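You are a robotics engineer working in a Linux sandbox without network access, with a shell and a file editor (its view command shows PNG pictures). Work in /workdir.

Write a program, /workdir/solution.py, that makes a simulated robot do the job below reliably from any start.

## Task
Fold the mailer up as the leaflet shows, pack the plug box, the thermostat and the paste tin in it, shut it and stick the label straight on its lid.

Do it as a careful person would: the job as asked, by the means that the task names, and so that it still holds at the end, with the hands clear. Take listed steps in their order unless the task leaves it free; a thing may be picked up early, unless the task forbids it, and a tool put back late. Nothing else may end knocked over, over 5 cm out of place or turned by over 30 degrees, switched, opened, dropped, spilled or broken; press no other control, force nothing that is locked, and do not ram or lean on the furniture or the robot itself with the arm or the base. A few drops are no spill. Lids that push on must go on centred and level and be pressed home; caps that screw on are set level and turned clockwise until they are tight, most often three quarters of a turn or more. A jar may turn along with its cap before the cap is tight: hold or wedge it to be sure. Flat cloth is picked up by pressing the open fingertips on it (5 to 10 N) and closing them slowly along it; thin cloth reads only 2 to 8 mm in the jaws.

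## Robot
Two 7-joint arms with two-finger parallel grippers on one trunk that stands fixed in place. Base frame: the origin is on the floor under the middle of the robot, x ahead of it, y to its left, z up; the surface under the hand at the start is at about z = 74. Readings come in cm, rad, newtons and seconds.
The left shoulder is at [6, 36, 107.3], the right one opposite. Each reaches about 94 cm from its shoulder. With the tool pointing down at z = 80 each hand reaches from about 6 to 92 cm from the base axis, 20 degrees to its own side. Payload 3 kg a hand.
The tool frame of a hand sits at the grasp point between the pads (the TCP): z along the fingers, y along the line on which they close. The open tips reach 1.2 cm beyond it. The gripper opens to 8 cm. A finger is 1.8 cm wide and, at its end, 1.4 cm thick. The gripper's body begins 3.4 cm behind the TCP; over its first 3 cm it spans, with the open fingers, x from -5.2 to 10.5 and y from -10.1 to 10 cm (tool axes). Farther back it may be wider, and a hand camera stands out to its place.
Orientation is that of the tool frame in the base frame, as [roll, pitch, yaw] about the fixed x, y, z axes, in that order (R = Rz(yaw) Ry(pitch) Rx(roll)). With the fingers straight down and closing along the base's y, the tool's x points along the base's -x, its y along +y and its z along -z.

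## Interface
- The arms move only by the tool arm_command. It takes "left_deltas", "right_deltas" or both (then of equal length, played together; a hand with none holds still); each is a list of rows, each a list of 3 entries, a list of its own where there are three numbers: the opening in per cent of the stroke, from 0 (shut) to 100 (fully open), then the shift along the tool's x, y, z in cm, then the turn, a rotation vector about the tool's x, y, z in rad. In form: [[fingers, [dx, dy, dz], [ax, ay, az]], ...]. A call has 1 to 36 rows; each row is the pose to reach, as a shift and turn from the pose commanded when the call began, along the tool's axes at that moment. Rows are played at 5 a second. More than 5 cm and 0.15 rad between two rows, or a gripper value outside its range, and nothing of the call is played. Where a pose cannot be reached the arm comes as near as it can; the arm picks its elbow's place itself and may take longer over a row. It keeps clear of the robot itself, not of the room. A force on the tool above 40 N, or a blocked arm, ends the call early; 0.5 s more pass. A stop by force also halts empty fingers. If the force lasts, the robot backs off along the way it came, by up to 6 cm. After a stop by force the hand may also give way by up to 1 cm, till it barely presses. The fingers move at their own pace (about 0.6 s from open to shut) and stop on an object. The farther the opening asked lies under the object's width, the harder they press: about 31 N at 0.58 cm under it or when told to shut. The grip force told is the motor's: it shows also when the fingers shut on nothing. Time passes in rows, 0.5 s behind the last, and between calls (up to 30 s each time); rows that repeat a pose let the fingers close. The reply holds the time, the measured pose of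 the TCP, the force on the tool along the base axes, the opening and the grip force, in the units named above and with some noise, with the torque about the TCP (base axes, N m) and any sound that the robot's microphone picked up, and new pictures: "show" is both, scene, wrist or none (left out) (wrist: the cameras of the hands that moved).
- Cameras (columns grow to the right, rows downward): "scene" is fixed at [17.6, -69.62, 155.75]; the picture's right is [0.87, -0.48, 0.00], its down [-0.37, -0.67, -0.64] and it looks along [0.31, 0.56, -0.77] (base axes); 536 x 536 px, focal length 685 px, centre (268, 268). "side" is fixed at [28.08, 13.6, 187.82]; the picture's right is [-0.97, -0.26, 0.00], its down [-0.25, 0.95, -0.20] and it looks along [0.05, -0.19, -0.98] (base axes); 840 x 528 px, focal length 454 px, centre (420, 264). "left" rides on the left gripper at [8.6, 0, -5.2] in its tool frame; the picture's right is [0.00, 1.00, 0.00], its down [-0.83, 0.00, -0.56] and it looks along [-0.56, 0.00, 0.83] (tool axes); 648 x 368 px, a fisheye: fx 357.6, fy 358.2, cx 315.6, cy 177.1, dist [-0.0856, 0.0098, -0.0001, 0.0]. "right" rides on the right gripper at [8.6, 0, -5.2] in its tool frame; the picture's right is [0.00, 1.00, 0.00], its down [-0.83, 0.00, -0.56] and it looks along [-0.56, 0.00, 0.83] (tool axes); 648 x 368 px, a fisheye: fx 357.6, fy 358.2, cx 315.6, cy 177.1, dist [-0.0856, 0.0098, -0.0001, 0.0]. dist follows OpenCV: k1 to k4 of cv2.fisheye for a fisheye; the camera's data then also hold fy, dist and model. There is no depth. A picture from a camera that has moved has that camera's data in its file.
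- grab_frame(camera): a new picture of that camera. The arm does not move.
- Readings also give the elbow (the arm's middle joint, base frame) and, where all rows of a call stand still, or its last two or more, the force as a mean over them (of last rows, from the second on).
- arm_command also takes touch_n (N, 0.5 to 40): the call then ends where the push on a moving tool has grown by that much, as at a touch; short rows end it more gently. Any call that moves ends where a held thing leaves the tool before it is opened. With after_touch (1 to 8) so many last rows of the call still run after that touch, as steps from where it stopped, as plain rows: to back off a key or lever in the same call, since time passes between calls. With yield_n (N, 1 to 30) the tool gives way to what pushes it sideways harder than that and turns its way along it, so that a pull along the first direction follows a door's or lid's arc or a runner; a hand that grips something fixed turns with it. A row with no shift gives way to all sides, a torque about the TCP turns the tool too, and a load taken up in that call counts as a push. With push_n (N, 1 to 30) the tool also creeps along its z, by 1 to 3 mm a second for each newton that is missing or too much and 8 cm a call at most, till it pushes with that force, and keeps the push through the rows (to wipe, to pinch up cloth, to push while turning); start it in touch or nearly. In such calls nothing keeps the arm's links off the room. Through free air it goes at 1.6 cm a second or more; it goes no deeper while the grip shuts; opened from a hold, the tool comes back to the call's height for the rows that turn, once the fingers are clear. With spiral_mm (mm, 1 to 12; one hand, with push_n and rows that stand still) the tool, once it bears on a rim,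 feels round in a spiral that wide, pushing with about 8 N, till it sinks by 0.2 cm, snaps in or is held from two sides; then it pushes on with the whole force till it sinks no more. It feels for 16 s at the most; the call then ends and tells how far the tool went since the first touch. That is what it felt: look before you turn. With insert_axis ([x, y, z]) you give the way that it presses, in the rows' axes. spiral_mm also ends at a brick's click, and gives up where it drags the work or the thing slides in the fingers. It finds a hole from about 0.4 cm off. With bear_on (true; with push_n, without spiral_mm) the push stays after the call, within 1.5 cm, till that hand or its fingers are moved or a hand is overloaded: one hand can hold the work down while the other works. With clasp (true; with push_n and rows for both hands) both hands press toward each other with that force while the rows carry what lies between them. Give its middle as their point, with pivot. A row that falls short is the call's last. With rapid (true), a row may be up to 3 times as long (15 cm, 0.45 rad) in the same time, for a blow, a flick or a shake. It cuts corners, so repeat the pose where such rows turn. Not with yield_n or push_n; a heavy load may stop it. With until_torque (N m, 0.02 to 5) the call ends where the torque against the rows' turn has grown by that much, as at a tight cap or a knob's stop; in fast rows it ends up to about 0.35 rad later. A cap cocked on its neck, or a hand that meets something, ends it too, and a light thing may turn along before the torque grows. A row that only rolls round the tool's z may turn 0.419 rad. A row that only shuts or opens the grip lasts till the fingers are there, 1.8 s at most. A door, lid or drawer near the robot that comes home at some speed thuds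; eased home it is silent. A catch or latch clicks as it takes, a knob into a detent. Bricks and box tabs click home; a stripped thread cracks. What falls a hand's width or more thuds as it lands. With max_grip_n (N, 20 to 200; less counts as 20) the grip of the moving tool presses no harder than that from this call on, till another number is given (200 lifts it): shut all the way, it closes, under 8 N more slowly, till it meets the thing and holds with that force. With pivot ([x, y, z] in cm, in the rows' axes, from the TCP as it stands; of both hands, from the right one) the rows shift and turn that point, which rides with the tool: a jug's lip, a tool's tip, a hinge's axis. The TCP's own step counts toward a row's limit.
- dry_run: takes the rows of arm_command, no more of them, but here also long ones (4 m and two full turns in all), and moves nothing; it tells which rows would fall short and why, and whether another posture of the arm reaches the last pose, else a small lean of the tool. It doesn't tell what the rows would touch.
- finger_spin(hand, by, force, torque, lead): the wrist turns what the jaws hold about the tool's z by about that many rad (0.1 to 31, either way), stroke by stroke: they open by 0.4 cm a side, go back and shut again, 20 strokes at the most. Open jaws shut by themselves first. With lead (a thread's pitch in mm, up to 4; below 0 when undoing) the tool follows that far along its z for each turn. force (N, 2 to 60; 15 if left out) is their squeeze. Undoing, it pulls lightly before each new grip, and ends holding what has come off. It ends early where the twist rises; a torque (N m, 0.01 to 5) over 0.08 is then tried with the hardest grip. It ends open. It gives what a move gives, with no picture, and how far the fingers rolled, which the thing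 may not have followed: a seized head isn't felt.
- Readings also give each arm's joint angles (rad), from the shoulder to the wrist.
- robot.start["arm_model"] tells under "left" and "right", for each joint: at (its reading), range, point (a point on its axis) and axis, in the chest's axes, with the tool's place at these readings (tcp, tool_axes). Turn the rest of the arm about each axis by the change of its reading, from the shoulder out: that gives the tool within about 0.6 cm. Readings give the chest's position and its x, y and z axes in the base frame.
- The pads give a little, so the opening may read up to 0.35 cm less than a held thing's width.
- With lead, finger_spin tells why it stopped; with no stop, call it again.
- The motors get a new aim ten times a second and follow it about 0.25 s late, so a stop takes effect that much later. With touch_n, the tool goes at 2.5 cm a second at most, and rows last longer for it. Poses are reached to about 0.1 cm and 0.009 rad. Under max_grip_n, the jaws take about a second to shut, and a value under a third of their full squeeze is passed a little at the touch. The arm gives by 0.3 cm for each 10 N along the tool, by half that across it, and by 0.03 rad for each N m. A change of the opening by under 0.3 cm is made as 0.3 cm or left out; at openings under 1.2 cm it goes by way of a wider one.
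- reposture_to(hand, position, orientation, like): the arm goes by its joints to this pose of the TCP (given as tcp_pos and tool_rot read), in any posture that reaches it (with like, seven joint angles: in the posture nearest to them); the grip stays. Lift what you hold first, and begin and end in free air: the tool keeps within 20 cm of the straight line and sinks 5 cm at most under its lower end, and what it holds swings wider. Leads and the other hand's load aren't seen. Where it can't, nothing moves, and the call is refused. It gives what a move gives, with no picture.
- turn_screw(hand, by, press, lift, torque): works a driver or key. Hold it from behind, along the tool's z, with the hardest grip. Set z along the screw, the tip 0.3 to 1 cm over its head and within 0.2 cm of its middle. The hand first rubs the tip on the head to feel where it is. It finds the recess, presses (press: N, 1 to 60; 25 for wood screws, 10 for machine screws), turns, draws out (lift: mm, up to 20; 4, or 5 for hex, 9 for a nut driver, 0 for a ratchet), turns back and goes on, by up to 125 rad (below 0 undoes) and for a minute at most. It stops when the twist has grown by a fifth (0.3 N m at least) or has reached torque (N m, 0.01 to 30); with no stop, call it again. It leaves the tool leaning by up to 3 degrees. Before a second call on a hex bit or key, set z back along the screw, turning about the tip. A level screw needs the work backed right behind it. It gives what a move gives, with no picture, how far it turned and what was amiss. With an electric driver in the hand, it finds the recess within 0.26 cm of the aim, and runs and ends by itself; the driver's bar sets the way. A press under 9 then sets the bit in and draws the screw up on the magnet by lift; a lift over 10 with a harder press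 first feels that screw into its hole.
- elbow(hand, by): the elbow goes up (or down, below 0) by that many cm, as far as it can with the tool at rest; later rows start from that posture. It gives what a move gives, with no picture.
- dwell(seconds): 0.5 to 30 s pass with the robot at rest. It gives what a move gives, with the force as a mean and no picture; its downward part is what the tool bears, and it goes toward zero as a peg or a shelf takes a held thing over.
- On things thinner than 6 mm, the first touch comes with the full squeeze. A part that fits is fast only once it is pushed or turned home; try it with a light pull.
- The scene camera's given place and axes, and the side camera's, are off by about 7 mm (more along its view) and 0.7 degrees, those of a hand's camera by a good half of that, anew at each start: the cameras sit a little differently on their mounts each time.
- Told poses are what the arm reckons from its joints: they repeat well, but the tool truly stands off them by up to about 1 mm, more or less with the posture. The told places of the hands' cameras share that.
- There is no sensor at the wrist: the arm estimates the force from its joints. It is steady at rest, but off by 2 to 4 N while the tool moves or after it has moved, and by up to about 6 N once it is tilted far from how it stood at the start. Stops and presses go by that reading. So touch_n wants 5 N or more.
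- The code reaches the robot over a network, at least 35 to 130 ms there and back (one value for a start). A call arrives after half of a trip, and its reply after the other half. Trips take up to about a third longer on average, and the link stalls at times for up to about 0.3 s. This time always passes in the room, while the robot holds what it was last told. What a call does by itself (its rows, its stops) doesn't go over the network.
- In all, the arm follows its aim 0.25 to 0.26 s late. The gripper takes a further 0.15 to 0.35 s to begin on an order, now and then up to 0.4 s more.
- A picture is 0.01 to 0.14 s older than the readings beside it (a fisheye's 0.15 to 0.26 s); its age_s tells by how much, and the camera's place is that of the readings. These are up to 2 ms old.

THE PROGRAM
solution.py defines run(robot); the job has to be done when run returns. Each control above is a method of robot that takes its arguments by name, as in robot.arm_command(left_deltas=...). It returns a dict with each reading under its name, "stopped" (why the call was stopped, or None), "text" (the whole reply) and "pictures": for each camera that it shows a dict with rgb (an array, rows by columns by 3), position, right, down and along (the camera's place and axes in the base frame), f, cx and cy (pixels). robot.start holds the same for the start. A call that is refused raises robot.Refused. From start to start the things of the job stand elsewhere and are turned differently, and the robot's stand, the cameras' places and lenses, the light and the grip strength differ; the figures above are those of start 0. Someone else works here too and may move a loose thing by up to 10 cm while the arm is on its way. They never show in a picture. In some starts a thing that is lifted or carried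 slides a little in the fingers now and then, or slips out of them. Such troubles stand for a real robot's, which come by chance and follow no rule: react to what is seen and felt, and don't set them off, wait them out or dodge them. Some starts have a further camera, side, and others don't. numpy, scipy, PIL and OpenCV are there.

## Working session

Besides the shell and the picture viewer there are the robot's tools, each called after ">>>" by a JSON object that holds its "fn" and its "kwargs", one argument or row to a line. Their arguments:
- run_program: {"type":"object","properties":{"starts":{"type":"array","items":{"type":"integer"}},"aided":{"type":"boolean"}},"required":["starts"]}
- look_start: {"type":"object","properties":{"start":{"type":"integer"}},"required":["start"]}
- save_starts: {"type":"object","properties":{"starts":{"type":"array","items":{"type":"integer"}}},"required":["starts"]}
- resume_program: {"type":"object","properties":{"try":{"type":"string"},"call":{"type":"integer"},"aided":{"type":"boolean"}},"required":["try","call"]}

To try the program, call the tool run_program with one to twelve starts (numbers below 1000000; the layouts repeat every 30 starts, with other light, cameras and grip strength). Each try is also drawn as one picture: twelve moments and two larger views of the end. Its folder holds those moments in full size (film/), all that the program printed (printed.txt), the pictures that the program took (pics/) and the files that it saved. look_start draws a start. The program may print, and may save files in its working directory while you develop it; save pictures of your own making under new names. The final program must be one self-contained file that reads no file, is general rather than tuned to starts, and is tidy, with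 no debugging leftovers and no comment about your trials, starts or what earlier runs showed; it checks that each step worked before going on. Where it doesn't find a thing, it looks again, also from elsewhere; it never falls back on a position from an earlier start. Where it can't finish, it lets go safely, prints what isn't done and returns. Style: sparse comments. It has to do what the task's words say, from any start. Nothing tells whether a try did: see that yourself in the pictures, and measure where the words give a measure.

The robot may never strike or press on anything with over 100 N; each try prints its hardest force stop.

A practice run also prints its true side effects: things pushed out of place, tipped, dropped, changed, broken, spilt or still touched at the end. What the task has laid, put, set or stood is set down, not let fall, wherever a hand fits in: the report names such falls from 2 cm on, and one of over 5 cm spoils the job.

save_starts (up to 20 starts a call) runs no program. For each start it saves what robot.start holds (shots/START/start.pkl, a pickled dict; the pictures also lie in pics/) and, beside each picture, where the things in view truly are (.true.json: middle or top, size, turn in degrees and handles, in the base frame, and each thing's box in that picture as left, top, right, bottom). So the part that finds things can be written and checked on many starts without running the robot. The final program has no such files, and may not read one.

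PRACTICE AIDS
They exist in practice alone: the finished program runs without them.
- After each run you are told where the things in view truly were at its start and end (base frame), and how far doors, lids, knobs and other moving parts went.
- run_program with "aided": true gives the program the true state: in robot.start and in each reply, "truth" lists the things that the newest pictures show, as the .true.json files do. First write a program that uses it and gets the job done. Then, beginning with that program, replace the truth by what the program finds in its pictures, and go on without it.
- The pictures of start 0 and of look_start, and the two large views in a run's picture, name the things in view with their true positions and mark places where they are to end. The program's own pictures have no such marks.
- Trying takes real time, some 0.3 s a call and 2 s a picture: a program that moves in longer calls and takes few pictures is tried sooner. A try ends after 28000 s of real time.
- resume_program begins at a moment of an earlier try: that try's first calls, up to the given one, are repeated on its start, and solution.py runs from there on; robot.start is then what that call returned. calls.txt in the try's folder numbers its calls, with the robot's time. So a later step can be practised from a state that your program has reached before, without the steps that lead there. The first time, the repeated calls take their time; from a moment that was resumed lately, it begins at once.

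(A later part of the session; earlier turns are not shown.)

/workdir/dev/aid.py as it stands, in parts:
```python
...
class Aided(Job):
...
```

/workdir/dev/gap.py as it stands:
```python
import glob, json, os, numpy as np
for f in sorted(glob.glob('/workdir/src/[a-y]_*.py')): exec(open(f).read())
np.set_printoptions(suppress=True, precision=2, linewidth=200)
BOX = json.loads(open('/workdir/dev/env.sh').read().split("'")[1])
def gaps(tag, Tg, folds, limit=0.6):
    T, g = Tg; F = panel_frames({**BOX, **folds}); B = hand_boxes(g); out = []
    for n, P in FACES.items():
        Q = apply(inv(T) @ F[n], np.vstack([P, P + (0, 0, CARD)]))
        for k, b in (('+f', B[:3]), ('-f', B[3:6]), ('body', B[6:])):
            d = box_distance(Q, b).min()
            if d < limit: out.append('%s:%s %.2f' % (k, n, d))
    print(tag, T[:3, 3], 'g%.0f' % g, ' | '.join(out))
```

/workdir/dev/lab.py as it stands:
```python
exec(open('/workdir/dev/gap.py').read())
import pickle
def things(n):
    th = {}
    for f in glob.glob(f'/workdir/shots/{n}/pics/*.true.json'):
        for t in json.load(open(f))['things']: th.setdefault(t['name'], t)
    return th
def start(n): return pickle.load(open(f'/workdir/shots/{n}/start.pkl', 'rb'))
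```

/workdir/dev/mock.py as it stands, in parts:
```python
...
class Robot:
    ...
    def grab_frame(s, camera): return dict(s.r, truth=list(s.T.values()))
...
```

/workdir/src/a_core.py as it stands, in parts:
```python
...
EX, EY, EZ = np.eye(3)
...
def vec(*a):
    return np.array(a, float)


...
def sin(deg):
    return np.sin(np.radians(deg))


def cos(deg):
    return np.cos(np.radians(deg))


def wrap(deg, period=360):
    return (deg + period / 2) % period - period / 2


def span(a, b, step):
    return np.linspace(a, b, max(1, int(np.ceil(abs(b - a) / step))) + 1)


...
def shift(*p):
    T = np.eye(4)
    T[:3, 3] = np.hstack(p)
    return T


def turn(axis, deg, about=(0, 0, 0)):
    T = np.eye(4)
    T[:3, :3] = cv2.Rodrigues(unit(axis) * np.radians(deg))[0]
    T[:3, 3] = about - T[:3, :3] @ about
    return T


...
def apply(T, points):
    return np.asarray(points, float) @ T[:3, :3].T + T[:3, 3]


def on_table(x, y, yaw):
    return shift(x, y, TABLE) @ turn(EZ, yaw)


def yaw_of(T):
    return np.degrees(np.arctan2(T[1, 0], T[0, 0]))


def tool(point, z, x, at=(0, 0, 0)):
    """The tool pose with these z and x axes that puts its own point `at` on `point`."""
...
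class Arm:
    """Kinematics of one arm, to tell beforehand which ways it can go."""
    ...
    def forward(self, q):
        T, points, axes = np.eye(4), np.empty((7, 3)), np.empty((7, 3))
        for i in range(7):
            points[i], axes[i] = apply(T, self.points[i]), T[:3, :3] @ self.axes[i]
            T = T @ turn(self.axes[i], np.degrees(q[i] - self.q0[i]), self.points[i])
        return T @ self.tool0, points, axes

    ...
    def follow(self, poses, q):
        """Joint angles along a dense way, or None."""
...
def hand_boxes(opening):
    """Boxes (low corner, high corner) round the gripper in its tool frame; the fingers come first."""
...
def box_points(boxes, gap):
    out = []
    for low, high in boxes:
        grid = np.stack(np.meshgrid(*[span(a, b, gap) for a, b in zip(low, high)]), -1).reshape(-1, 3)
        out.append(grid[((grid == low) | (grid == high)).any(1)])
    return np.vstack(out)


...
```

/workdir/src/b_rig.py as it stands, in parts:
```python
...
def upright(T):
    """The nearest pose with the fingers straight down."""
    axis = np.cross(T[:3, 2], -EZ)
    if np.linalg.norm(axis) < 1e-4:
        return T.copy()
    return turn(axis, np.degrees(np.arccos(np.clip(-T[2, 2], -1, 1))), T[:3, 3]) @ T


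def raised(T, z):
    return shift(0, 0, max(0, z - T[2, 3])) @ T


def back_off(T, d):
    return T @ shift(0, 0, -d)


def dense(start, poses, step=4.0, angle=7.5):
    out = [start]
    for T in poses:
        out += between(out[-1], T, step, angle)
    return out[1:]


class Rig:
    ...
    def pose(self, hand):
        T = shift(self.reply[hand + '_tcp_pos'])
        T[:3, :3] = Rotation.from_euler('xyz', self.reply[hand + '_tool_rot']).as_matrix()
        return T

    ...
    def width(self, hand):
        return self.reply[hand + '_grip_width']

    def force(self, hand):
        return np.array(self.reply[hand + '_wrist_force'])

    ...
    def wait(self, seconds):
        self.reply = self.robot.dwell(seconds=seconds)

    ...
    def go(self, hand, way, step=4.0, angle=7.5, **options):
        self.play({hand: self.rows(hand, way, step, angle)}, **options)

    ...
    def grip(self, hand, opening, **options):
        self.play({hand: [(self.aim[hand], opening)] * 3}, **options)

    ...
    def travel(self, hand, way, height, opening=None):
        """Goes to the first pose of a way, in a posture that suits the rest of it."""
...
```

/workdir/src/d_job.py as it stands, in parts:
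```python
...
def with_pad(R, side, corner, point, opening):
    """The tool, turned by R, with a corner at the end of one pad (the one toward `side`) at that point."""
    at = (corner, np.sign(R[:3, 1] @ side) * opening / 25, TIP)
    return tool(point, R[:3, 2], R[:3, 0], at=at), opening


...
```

```bash
cd /workdir && cat > /tmp/s.py <<'E'
exec(open('/workdir/dev/lab.py').read())
def reach(a,G,more=()):
    A=upright(raised(G,100)); T0=a.forward(a.q0)[0]
    for sw in (0,1):
        near=wrap(yaw_of(A)-yaw_of(T0)); swing=near-360*np.sign(near)*sw
        over=[shift(t*(A[:3,3]-T0[:3,3]))@turn(EZ,t*swing,T0[:3,3])@T0 for t in span(0,1,.25)]
        q=a.follow(dense(T0,over+[back_off(G,6),G]+list(more),5,8),a.q0)
        if q is not None: return q
def grasp(tau,gam,side): return turn(-EX,tau,(0,-3.6,0))@tool(vec(0,-5.5,0),vec(-sin(gam),cos(gam),0),side*EX)
opts=[(t,g,s) for t in (45,55,65) for g in (-50,30,50,70) for s in (1,-1)]
res={o:'' for o in opts}
N=[0,27,3,1,14,7,2,20,6,9,12,15,18,29,13]
for n in N:
    s=start(n); a=Arm(s,'right'); lb=things(n)['label']; L=shift(lb['centre'])@turn(EZ,lb['yaw'])
    for o in opts:
        G=L@grasp(*o); q=reach(a,G,[shift(0,0,6)@G])
        res[o]+='  .  ' if q is None else '%4.1f '%q[-1][4]
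for o in opts:
    for B in (on_table(52,7,-92),on_table(42,5,-100),on_table(60,10,-100)):
        q=reach(a,B@shift(0,0,6.8)@grasp(*o)); res[o]+='| .  ' if q is None else '|%4.1f'%q[-1][4]
    T,=[shift(0,0,7.5)@grasp(*o)]; low=apply(T,box_points(hand_boxes(30)[6:],99))[:,2].min()
    print(o,res[o],'low %.1f'%low)
E
python /tmp/s.py
```

```text
(45, -50, 1)   .  -1.4 -1.5 -1.9 -0.7 -1.2 -0.9 -2.0 -1.5 -1.6 -1.1 -1.0 -2.6 -0.7 -2.0 |-0.7|-0.6| .   low 2.1
(45, -50, -1)   .  -1.4 -1.5   .  -0.7 -1.1 -0.8  0.7 -1.7  0.8 -0.4 -1.3   .  -0.8  0.3 |-0.8|-0.6| .   low 2.1
(45, 30, 1) -0.9   .  -2.0 -0.6 -2.6 -2.6   .   0.9  2.1  1.2  2.6   .   1.1   .   1.3 | .  |-2.4| .   low 3.0
(45, 30, -1) -0.9   .   2.0  0.8  2.6  2.8   .   1.5  2.1  1.7  2.7 -2.5  1.1 -2.3  1.4 |-2.6| .  |-2.4 low 3.0
(45, 50, 1)  0.1   .   0.6 -0.0   .    .    .   1.0  1.2  1.4  2.3  2.4  0.9   .   1.1 | .  | .  | .   low 2.1
(45, 50, -1)  1.0   .   1.4  1.4   .   2.1  2.6  1.2  1.7  1.4  2.3  2.4  1.0   .   1.2 | 2.8| .  | .   low 2.1
(45, 70, 1)  0.2 -0.5  0.8  0.1   .   1.0  0.4  0.9  1.4  1.2  2.1  2.2  0.8   .   1.0 | 2.6| .  | .   low 0.8
(45, 70, -1)  0.8  1.4  1.4  1.2  2.5  1.5  2.0  1.1  1.5  1.3  1.9  2.0  0.9   .   1.1 | 2.4| .  | 2.5 low 0.8
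(55, -50, 1)   .  -1.3 -1.4 -1.7 -0.7 -1.1 -0.8 -1.9 -1.4 -1.4 -1.0 -0.9 -2.4   .  -1.6 |-0.6|-0.5| .   low 3.7
(55, -50, -1)   .   1.1  0.9  0.9 -0.7 -1.0 -0.8  0.5  0.7  0.6 -1.4 -1.2   .    .   0.2 |-0.7|-0.5| .   low 3.7
(55, 30, 1) -0.4   .   1.1 -0.1 -2.7  2.3   .   1.3  1.8  1.4  2.3  2.4  0.9 -0.4  1.1 | .  |-2.5|-0.1 low 4.8
(55, 30, -1)  0.9   .   1.7  1.1 -2.7  2.3  2.7  1.3  1.8  1.4  2.4  2.5  1.0  2.2  1.2 |-2.5| 2.6| 2.4 low 4.8
(55, 50, 1)  0.2 -1.4  0.7  0.1   .    .    .   1.1  1.6  1.3  2.1  2.2  0.8   .   1.0 | 2.6| .  | .   low 3.7
(55, 50, -1)  0.8  1.5  1.4  1.2   .   1.9  2.4  1.1  1.6  1.3  2.1  2.2  0.9  2.7  1.1 | 2.6| .  | 2.7 low 3.7
(55, 70, 1)  0.3 -0.2  0.9  0.2   .   0.8  0.7  1.0  1.4  1.2  1.8  2.0  0.8   .   1.0 | 2.4| 2.8| .   low 1.3
(55, 70, -1)  0.8  0.8  1.3  1.1  2.5  1.7  2.1  1.0  1.4  1.2  1.9  2.0  0.8  2.6  1.1 | 2.4| .  | 2.4 low 2.2
(65, -50, 1)   .  -1.2 -1.3 -1.6 -0.6 -1.0 -0.7 -1.7 -1.2 -1.3 -0.9 -0.8 -2.1   .  -1.4 |-0.5|-0.4| .   low 5.5
(65, -50, -1)   .   0.7  0.6  0.4 -0.6  0.8 -0.7  0.3 -1.8  0.3  0.8 -1.1 -0.3   .  -0.0 |-0.8|-0.5| .   low 3.7
(65, 30, 1)  0.1   .   0.7  0.0   .   2.0   .   1.1  1.4  1.1  1.9  2.0  0.8 -0.3  0.9 | 0.4|-2.6| 0.1 low 6.7
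(65, 30, -1)  0.5   .   1.2  1.0  2.4  2.0  2.5  1.1  1.4  1.1  1.9  1.9  0.8  1.8  1.0 | 2.3| 2.4| 1.9 low 6.7
(65, 50, 1)  0.3 -0.9  1.0  0.2  2.7  1.7   .   1.0  1.4  1.1  1.9  2.0  0.7   .   0.9 | 2.5| 2.8| .   low 3.7
(65, 50, -1)  0.7  1.3  1.3  1.1  2.7  1.7  2.2  1.0  1.4  1.2  1.9  2.0  0.8  2.4  1.0 | 2.4| 2.8| 2.4 low 5.5
(65, 70, 1)  0.3 -0.1  1.3  0.3   .   1.0  0.8  1.0  1.3  1.1  1.8  1.9  0.7   .   0.9 | 2.2| 2.7|-0.1 low 0.9
(65, 70, -1)  0.8  0.9  1.2  1.1  2.4  1.6  2.0  1.0  1.4  1.1  1.8  1.9  0.8  2.5  1.0 | 2.3| .  | 2.4 low 3.8
```

```bash
cd /workdir && cat > dev/l1.py <<'E'

def run(robot):
    J = Aided(robot); rig = J.rig; h = 'right'
    def tell(tag):
        T = {}
        for c in ('scene', 'right', 'side'):
            for t in robot.grab_frame(camera=c)['truth']: T.setdefault(t['name'], t)
        print(tag, {k: v for k, v in T.get('label', {}).items() if k not in ('name', 'box')}, rig.pose(h)[:3, 3], rig.force(h), rig.width(h)); return T
    T = tell('start'); L = shift(T['label']['centre']) @ turn(EZ, T['label']['yaw'])
    R = tool(vec(0, 0, 0), vec(0, cos(75), -sin(75)), EX)
    def at(a, opening, out=0):
        edge = vec(0, -3.3 - 2.4 * cos(a) - out, 2.4 * sin(a))
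        P, g = with_pad(R, -EY, 0, edge + np.interp(a, (0, 60), (0.8, 1.3)) * R[:3, 2], opening)
        return L @ P, g
    way = [at(a, 100) for a in span(-10, 75, 5)]
    first = at(-10, 100, 1)
    rig.travel(h, [back_off(first[0], 5), first[0]] + [P for P, _ in way], 95, 100)
    rig.go(h, [first, way[0]], step=0.5); tell('under')
    rig.go(h, way[:10], step=0.15); tell('35')
    rig.go(h, way[9:], step=0.15); tell('75')
    rig.go(h, [at(75, 0)], step=0.4); rig.grip(h, 0, max_grip_n=20); tell('shut')
    G = rig.aim[h]
    rig.go(h, [shift(L[:3, :3] @ vec(0, 3.5, 4)) @ G], step=0.3); tell('peel')
    rig.go(h, [shift(L[:3, :3] @ vec(0, 7, 9)) @ G, shift(L[:3, :3] @ vec(0, 7, 13)) @ G], step=0.3); tell('off')
    rig.wait(2); tell('rest')
E
./mk l1; cat dev/sheet.py
```

```text
"""python dev/sheet.py RUN out.png n1 n2 ... : contact sheet of a run's pictures"""
import sys, glob, cv2, numpy as np
run = glob.glob('/workdir/runs/%s*' % sys.argv[1])[0]; ims = []
for n in sys.argv[3:]:
    f = glob.glob(run + '/pics/%s_*.png' % n.zfill(3))[0]; im = cv2.imread(f)
    if 'side' in f: im = im[60:428, 150:798]
    elif 'scene' in f: im = cv2.resize(im[120:420, 0:528], (648, 368))
    cv2.putText(im, f.split('/')[-1][:-4], (5, 18), 0, .6, (0, 255, 255), 2); ims.append(im)
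if len(ims) % 2: ims.append(ims[0] * 0)
cv2.imwrite('/workdir/pics/' + sys.argv[2], np.vstack([np.hstack(ims[i:i + 2]) for i in range(0, len(ims), 2)]))
```

>>> {"fn": "resume_program", "kwargs": {
  "try": "078_start15",
  "call": 438,
  "aided": true
}}

```text
start 15: the program ran to its end; ended at 852 s after 33 calls; force stops 0; side effects: order label is still touched; picture: runs/079_start15/film.png
truly, at the start (base frame, cm): mailer middle [54.0, -5.3, 74.1], turned -83.0 degrees; plug box middle [47.8, 32.7, 74.9], turned -22.0 degrees; mailer inside top [54.4, -5.3, 74.3], turned -83.0 degrees; thermostat middle [82.0, 23.6, 76.2], turned 160.0 degrees; paste tin middle [58.5, 25.8, 75.2], turned 167.0 degrees; label middle [64.7, -35.7, 81.5], turned -121.0 degrees; label feeder middle [66.9, -37.0, 77.7], turned -121.0 degrees; mailer left inner wall middle [51.6, 14.3, 74.1], turned to 0.0 degrees (shut 90.0, open 0.0); mailer right inner wall middle [56.4, -24.9, 74.1], turned to 0.0 degrees (shut 90.0, open 0.0); mailer right wall top middle [56.0, -21.4, 74.1], turned to 0.0 degrees (shut 90.0, open 0.0); mailer right outer wall middle [55.5, -17.8, 74.1], turned to 0.0 degrees (shut 90.0, open 0.0); mailer right back ear middle [64.6, -15.9, 74.1], turned to 0.0 degrees (shut 90.0, open 0.0); mailer left wall top middle [52.1, 10.8, 74.1], turned to 0.0 degrees (shut 90.0, open 0.0); mailer left outer wall middle [52.5, 7.2, 74.1], turned to 0.0 degrees (shut 90.0, open 0.0); mailer right front ear middle [46.2, -18.1, 74.1], turned to -0.0 degrees (shut 90.0, open 0.0); mailer right lid wing middle [73.9, -13.6, 74.1], turned to 0.0 degrees (shut 90.0, open 0.0)
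truly, at the end (base frame, cm): mailer middle [52.9, 7.0, 74.1], turned -94.0 degrees; plug box middle [53.3, 10.1, 75.2], turned -4.0 degrees; mailer inside top [53.3, 6.9, 74.3], turned -94.0 degrees; thermostat middle [49.9, 5.7, 76.5], turned 156.0 degrees; paste tin middle [54.4, 3.9, 75.5], turned 163.0 degrees; label middle [68.2, -38.0, 92.0], turned -121.0 degrees; label feeder middle [66.9, -37.0, 77.7], turned -121.0 degrees; leaflet middle [94.3, -12.0, 87.3], turned -101.0 degrees; mailer left wall top middle [53.5, 16.0, 80.6], turned to 91.4 degrees (shut 90.0, open 0.0); mailer left outer wall middle [53.5, 16.3, 77.4], turned to 89.6 degrees (shut 90.0, open 0.0); mailer right wall top middle [52.3, -2.0, 80.6], turned to 91.4 degrees (shut 90.0, open 0.0); mailer left lid wing middle [53.5, 15.2, 78.1], turned to 89.1 degrees (shut 90.0, open 0.0); mailer left inner wall middle [53.5, 15.6, 77.4], turned to 87.9 degrees (shut 90.0, open 0.0); mailer right outer wall middle [52.2, -2.4, 77.4], turned to 89.6 degrees (shut 90.0, open 0.0); mailer right inner wall middle [52.3, -1.6, 77.4], turned to 88.0 degrees (shut 90.0, open 0.0); mailer right lid wing middle [52.4, -1.3, 78.1], turned to 89.1 degrees (shut 90.0, open 0.0)
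truly, parts that move: mailer left inner wall turns from 90 (shut) to 0 (open) degrees: 0 at the start, 0 to 88 on the way, 87.9 at the end; mailer right inner wall turns from 90 (shut) to 0 (open) degrees: 0 at the start, 0 to 88 on the way, 88 at the end; mailer right wall top turns from 90 (shut) to 0 (open) degrees: 0 at the start, 0 to 91.5 on the way, 91.4 at the end; mailer right outer wall turns from 90 (shut) to 0 (open) degrees: 0 at the start, 0 to 89.6 on the way, 89.6 at the end; mailer right back ear turns from 90 (shut) to 0 (open) degrees: 0 at the start, 0 to 0 on the way, 0 at the end; mailer left wall top turns from 90 (shut) to 0 (open) degrees: 0 at the start, 0 to 91.4 on the way, 91.4 at the end; mailer left outer wall turns from 90 (shut) to 0 (open) degrees: 0 at the start, 0 to 90.2 on the way, 89.6 at the end; mailer right front ear turns from 90 (shut) to 0 (open) degrees: -0 at the start, -0 to -0 on the way, -0 at the end
start {'centre': [64.7, -35.7, 81.5], 'size': [7.6, 11.4, 0.0], 'yaw': -121.0, 'tilt': 0, 'foot_top_z': [81.4, 81.6]} [ 41.89 -42.   108.01] [-1.7  0.1 -0.6] 0.0
under {'centre': [64.7, -35.7, 81.5], 'size': [7.6, 11.4, 0.0], 'yaw': -121.0, 'tilt': 0, 'foot_top_z': [81.5, 81.6]} [ 63.11 -34.67  82.57] [-4.4  3.3  1. ] 8.0
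35 {'centre': [64.8, -35.8, 82.4], 'size': [7.6, 11.4, 0.0], 'yaw': -121.0, 'tilt': 0, 'foot_top_z': [81.5, 83.3]} [ 63.52 -34.93  84.09] [-1.   1.9  0.2] 7.98
75 {'centre': [65.3, -36.1, 83.1], 'size': [7.6, 11.4, 0.0], 'yaw': -121.0, 'tilt': 0, 'foot_top_z': [81.5, 84.7]} [ 64.75 -35.7   84.88] [-0.3  2.2  1.5] 7.98
shut {'centre': [63.2, -34.9, 85.0], 'size': [7.6, 11.4, 0.0], 'yaw': -121.0, 'tilt': 67, 'foot_top_z': [81.5, 88.5]} [ 61.72 -33.8   84.41] [ 2.2 -2.6 14.4] 0.04
peel {'centre': [67.4, -37.4, 85.0], 'size': [7.6, 11.4, 0.0], 'yaw': -121.0, 'tilt': 42, 'foot_top_z': [81.5, 88.6]} [ 64.44 -35.43  87.79] [-2.1  0.5  0.8] 0.04
off {'centre': [68.2, -38.0, 92.0], 'size': [7.6, 11.4, 0.0], 'yaw': -121.0, 'tilt': 78, 'foot_top_z': [86.4, 97.6]} [ 67.42 -37.29  96.81] [-2.3  0.8  0.2] 0.04
rest {'centre': [68.2, -38.0, 92.0], 'size': [7.6, 11.4, 0.0], 'yaw': -121.0, 'tilt': 79, 'foot_top_z': [86.4, 97.6]} [ 67.42 -37.3   96.78] [-2.3  0.7  0.3] 0.04
```

```bash
cd /workdir; ls; wc -l src/* dev/*; cat mk
```

```text
bak
dev
log.pkl
mk
pics
runs
shots
solution.py
src
start0
   265 src/a_core.py
   173 src/b_rig.py
   495 src/d_job.py
    64 dev/aid.py
    99 dev/base.py
    61 dev/chk.py
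    17 dev/e1.py
    32 dev/e2.py
    23 dev/e3.py
    29 dev/e4.py
    41 dev/e5.py
    33 dev/e6.py
    32 dev/e7.py
    35 dev/e8.py
    41 dev/e9.py
     1 dev/env.sh
    41 dev/f1.py
    27 dev/f2.py
    25 dev/f3.py
    22 dev/f4.py
    17 dev/f5.py
    23 dev/g1.py
    12 dev/g2.py
     4 dev/g3.py
    13 dev/g4.py
    18 dev/g5.py
    21 dev/g6.py
    12 dev/gap.py
    26 dev/geo.py
    10 dev/h1.py
     6 dev/h10.py
    11 dev/h2.py
    11 dev/h3.py
    10 dev/h4.py
     8 dev/h5.py
    10 dev/h6.py
    17 dev/h7.py
    13 dev/h8.py
    10 dev/h9.py
    25 dev/l1.py
     8 dev/lab.py
    24 dev/layouts.py
    75 dev/mock.py
    87 dev/old_straddle.txt
    12 dev/s1.py
    10 dev/s2.py
    18 dev/s3.py
     5 dev/s4.py
    10 dev/sheet.py
    64 dev/srch.py
     5 dev/t1.py
    14 dev/t2.py
    16 dev/t3.py
  2181 total
#!/bin/bash
# mk part [mock args]: builds solution.py from src + dev/aid.py + dev/part.py
cd /workdir; p=$1; shift; cat src/[a-y]_*.py dev/aid.py dev/$p.py > solution.py; [ $# -gt 0 ] && python dev/mock.py "$@" | grep -i mock; true
```

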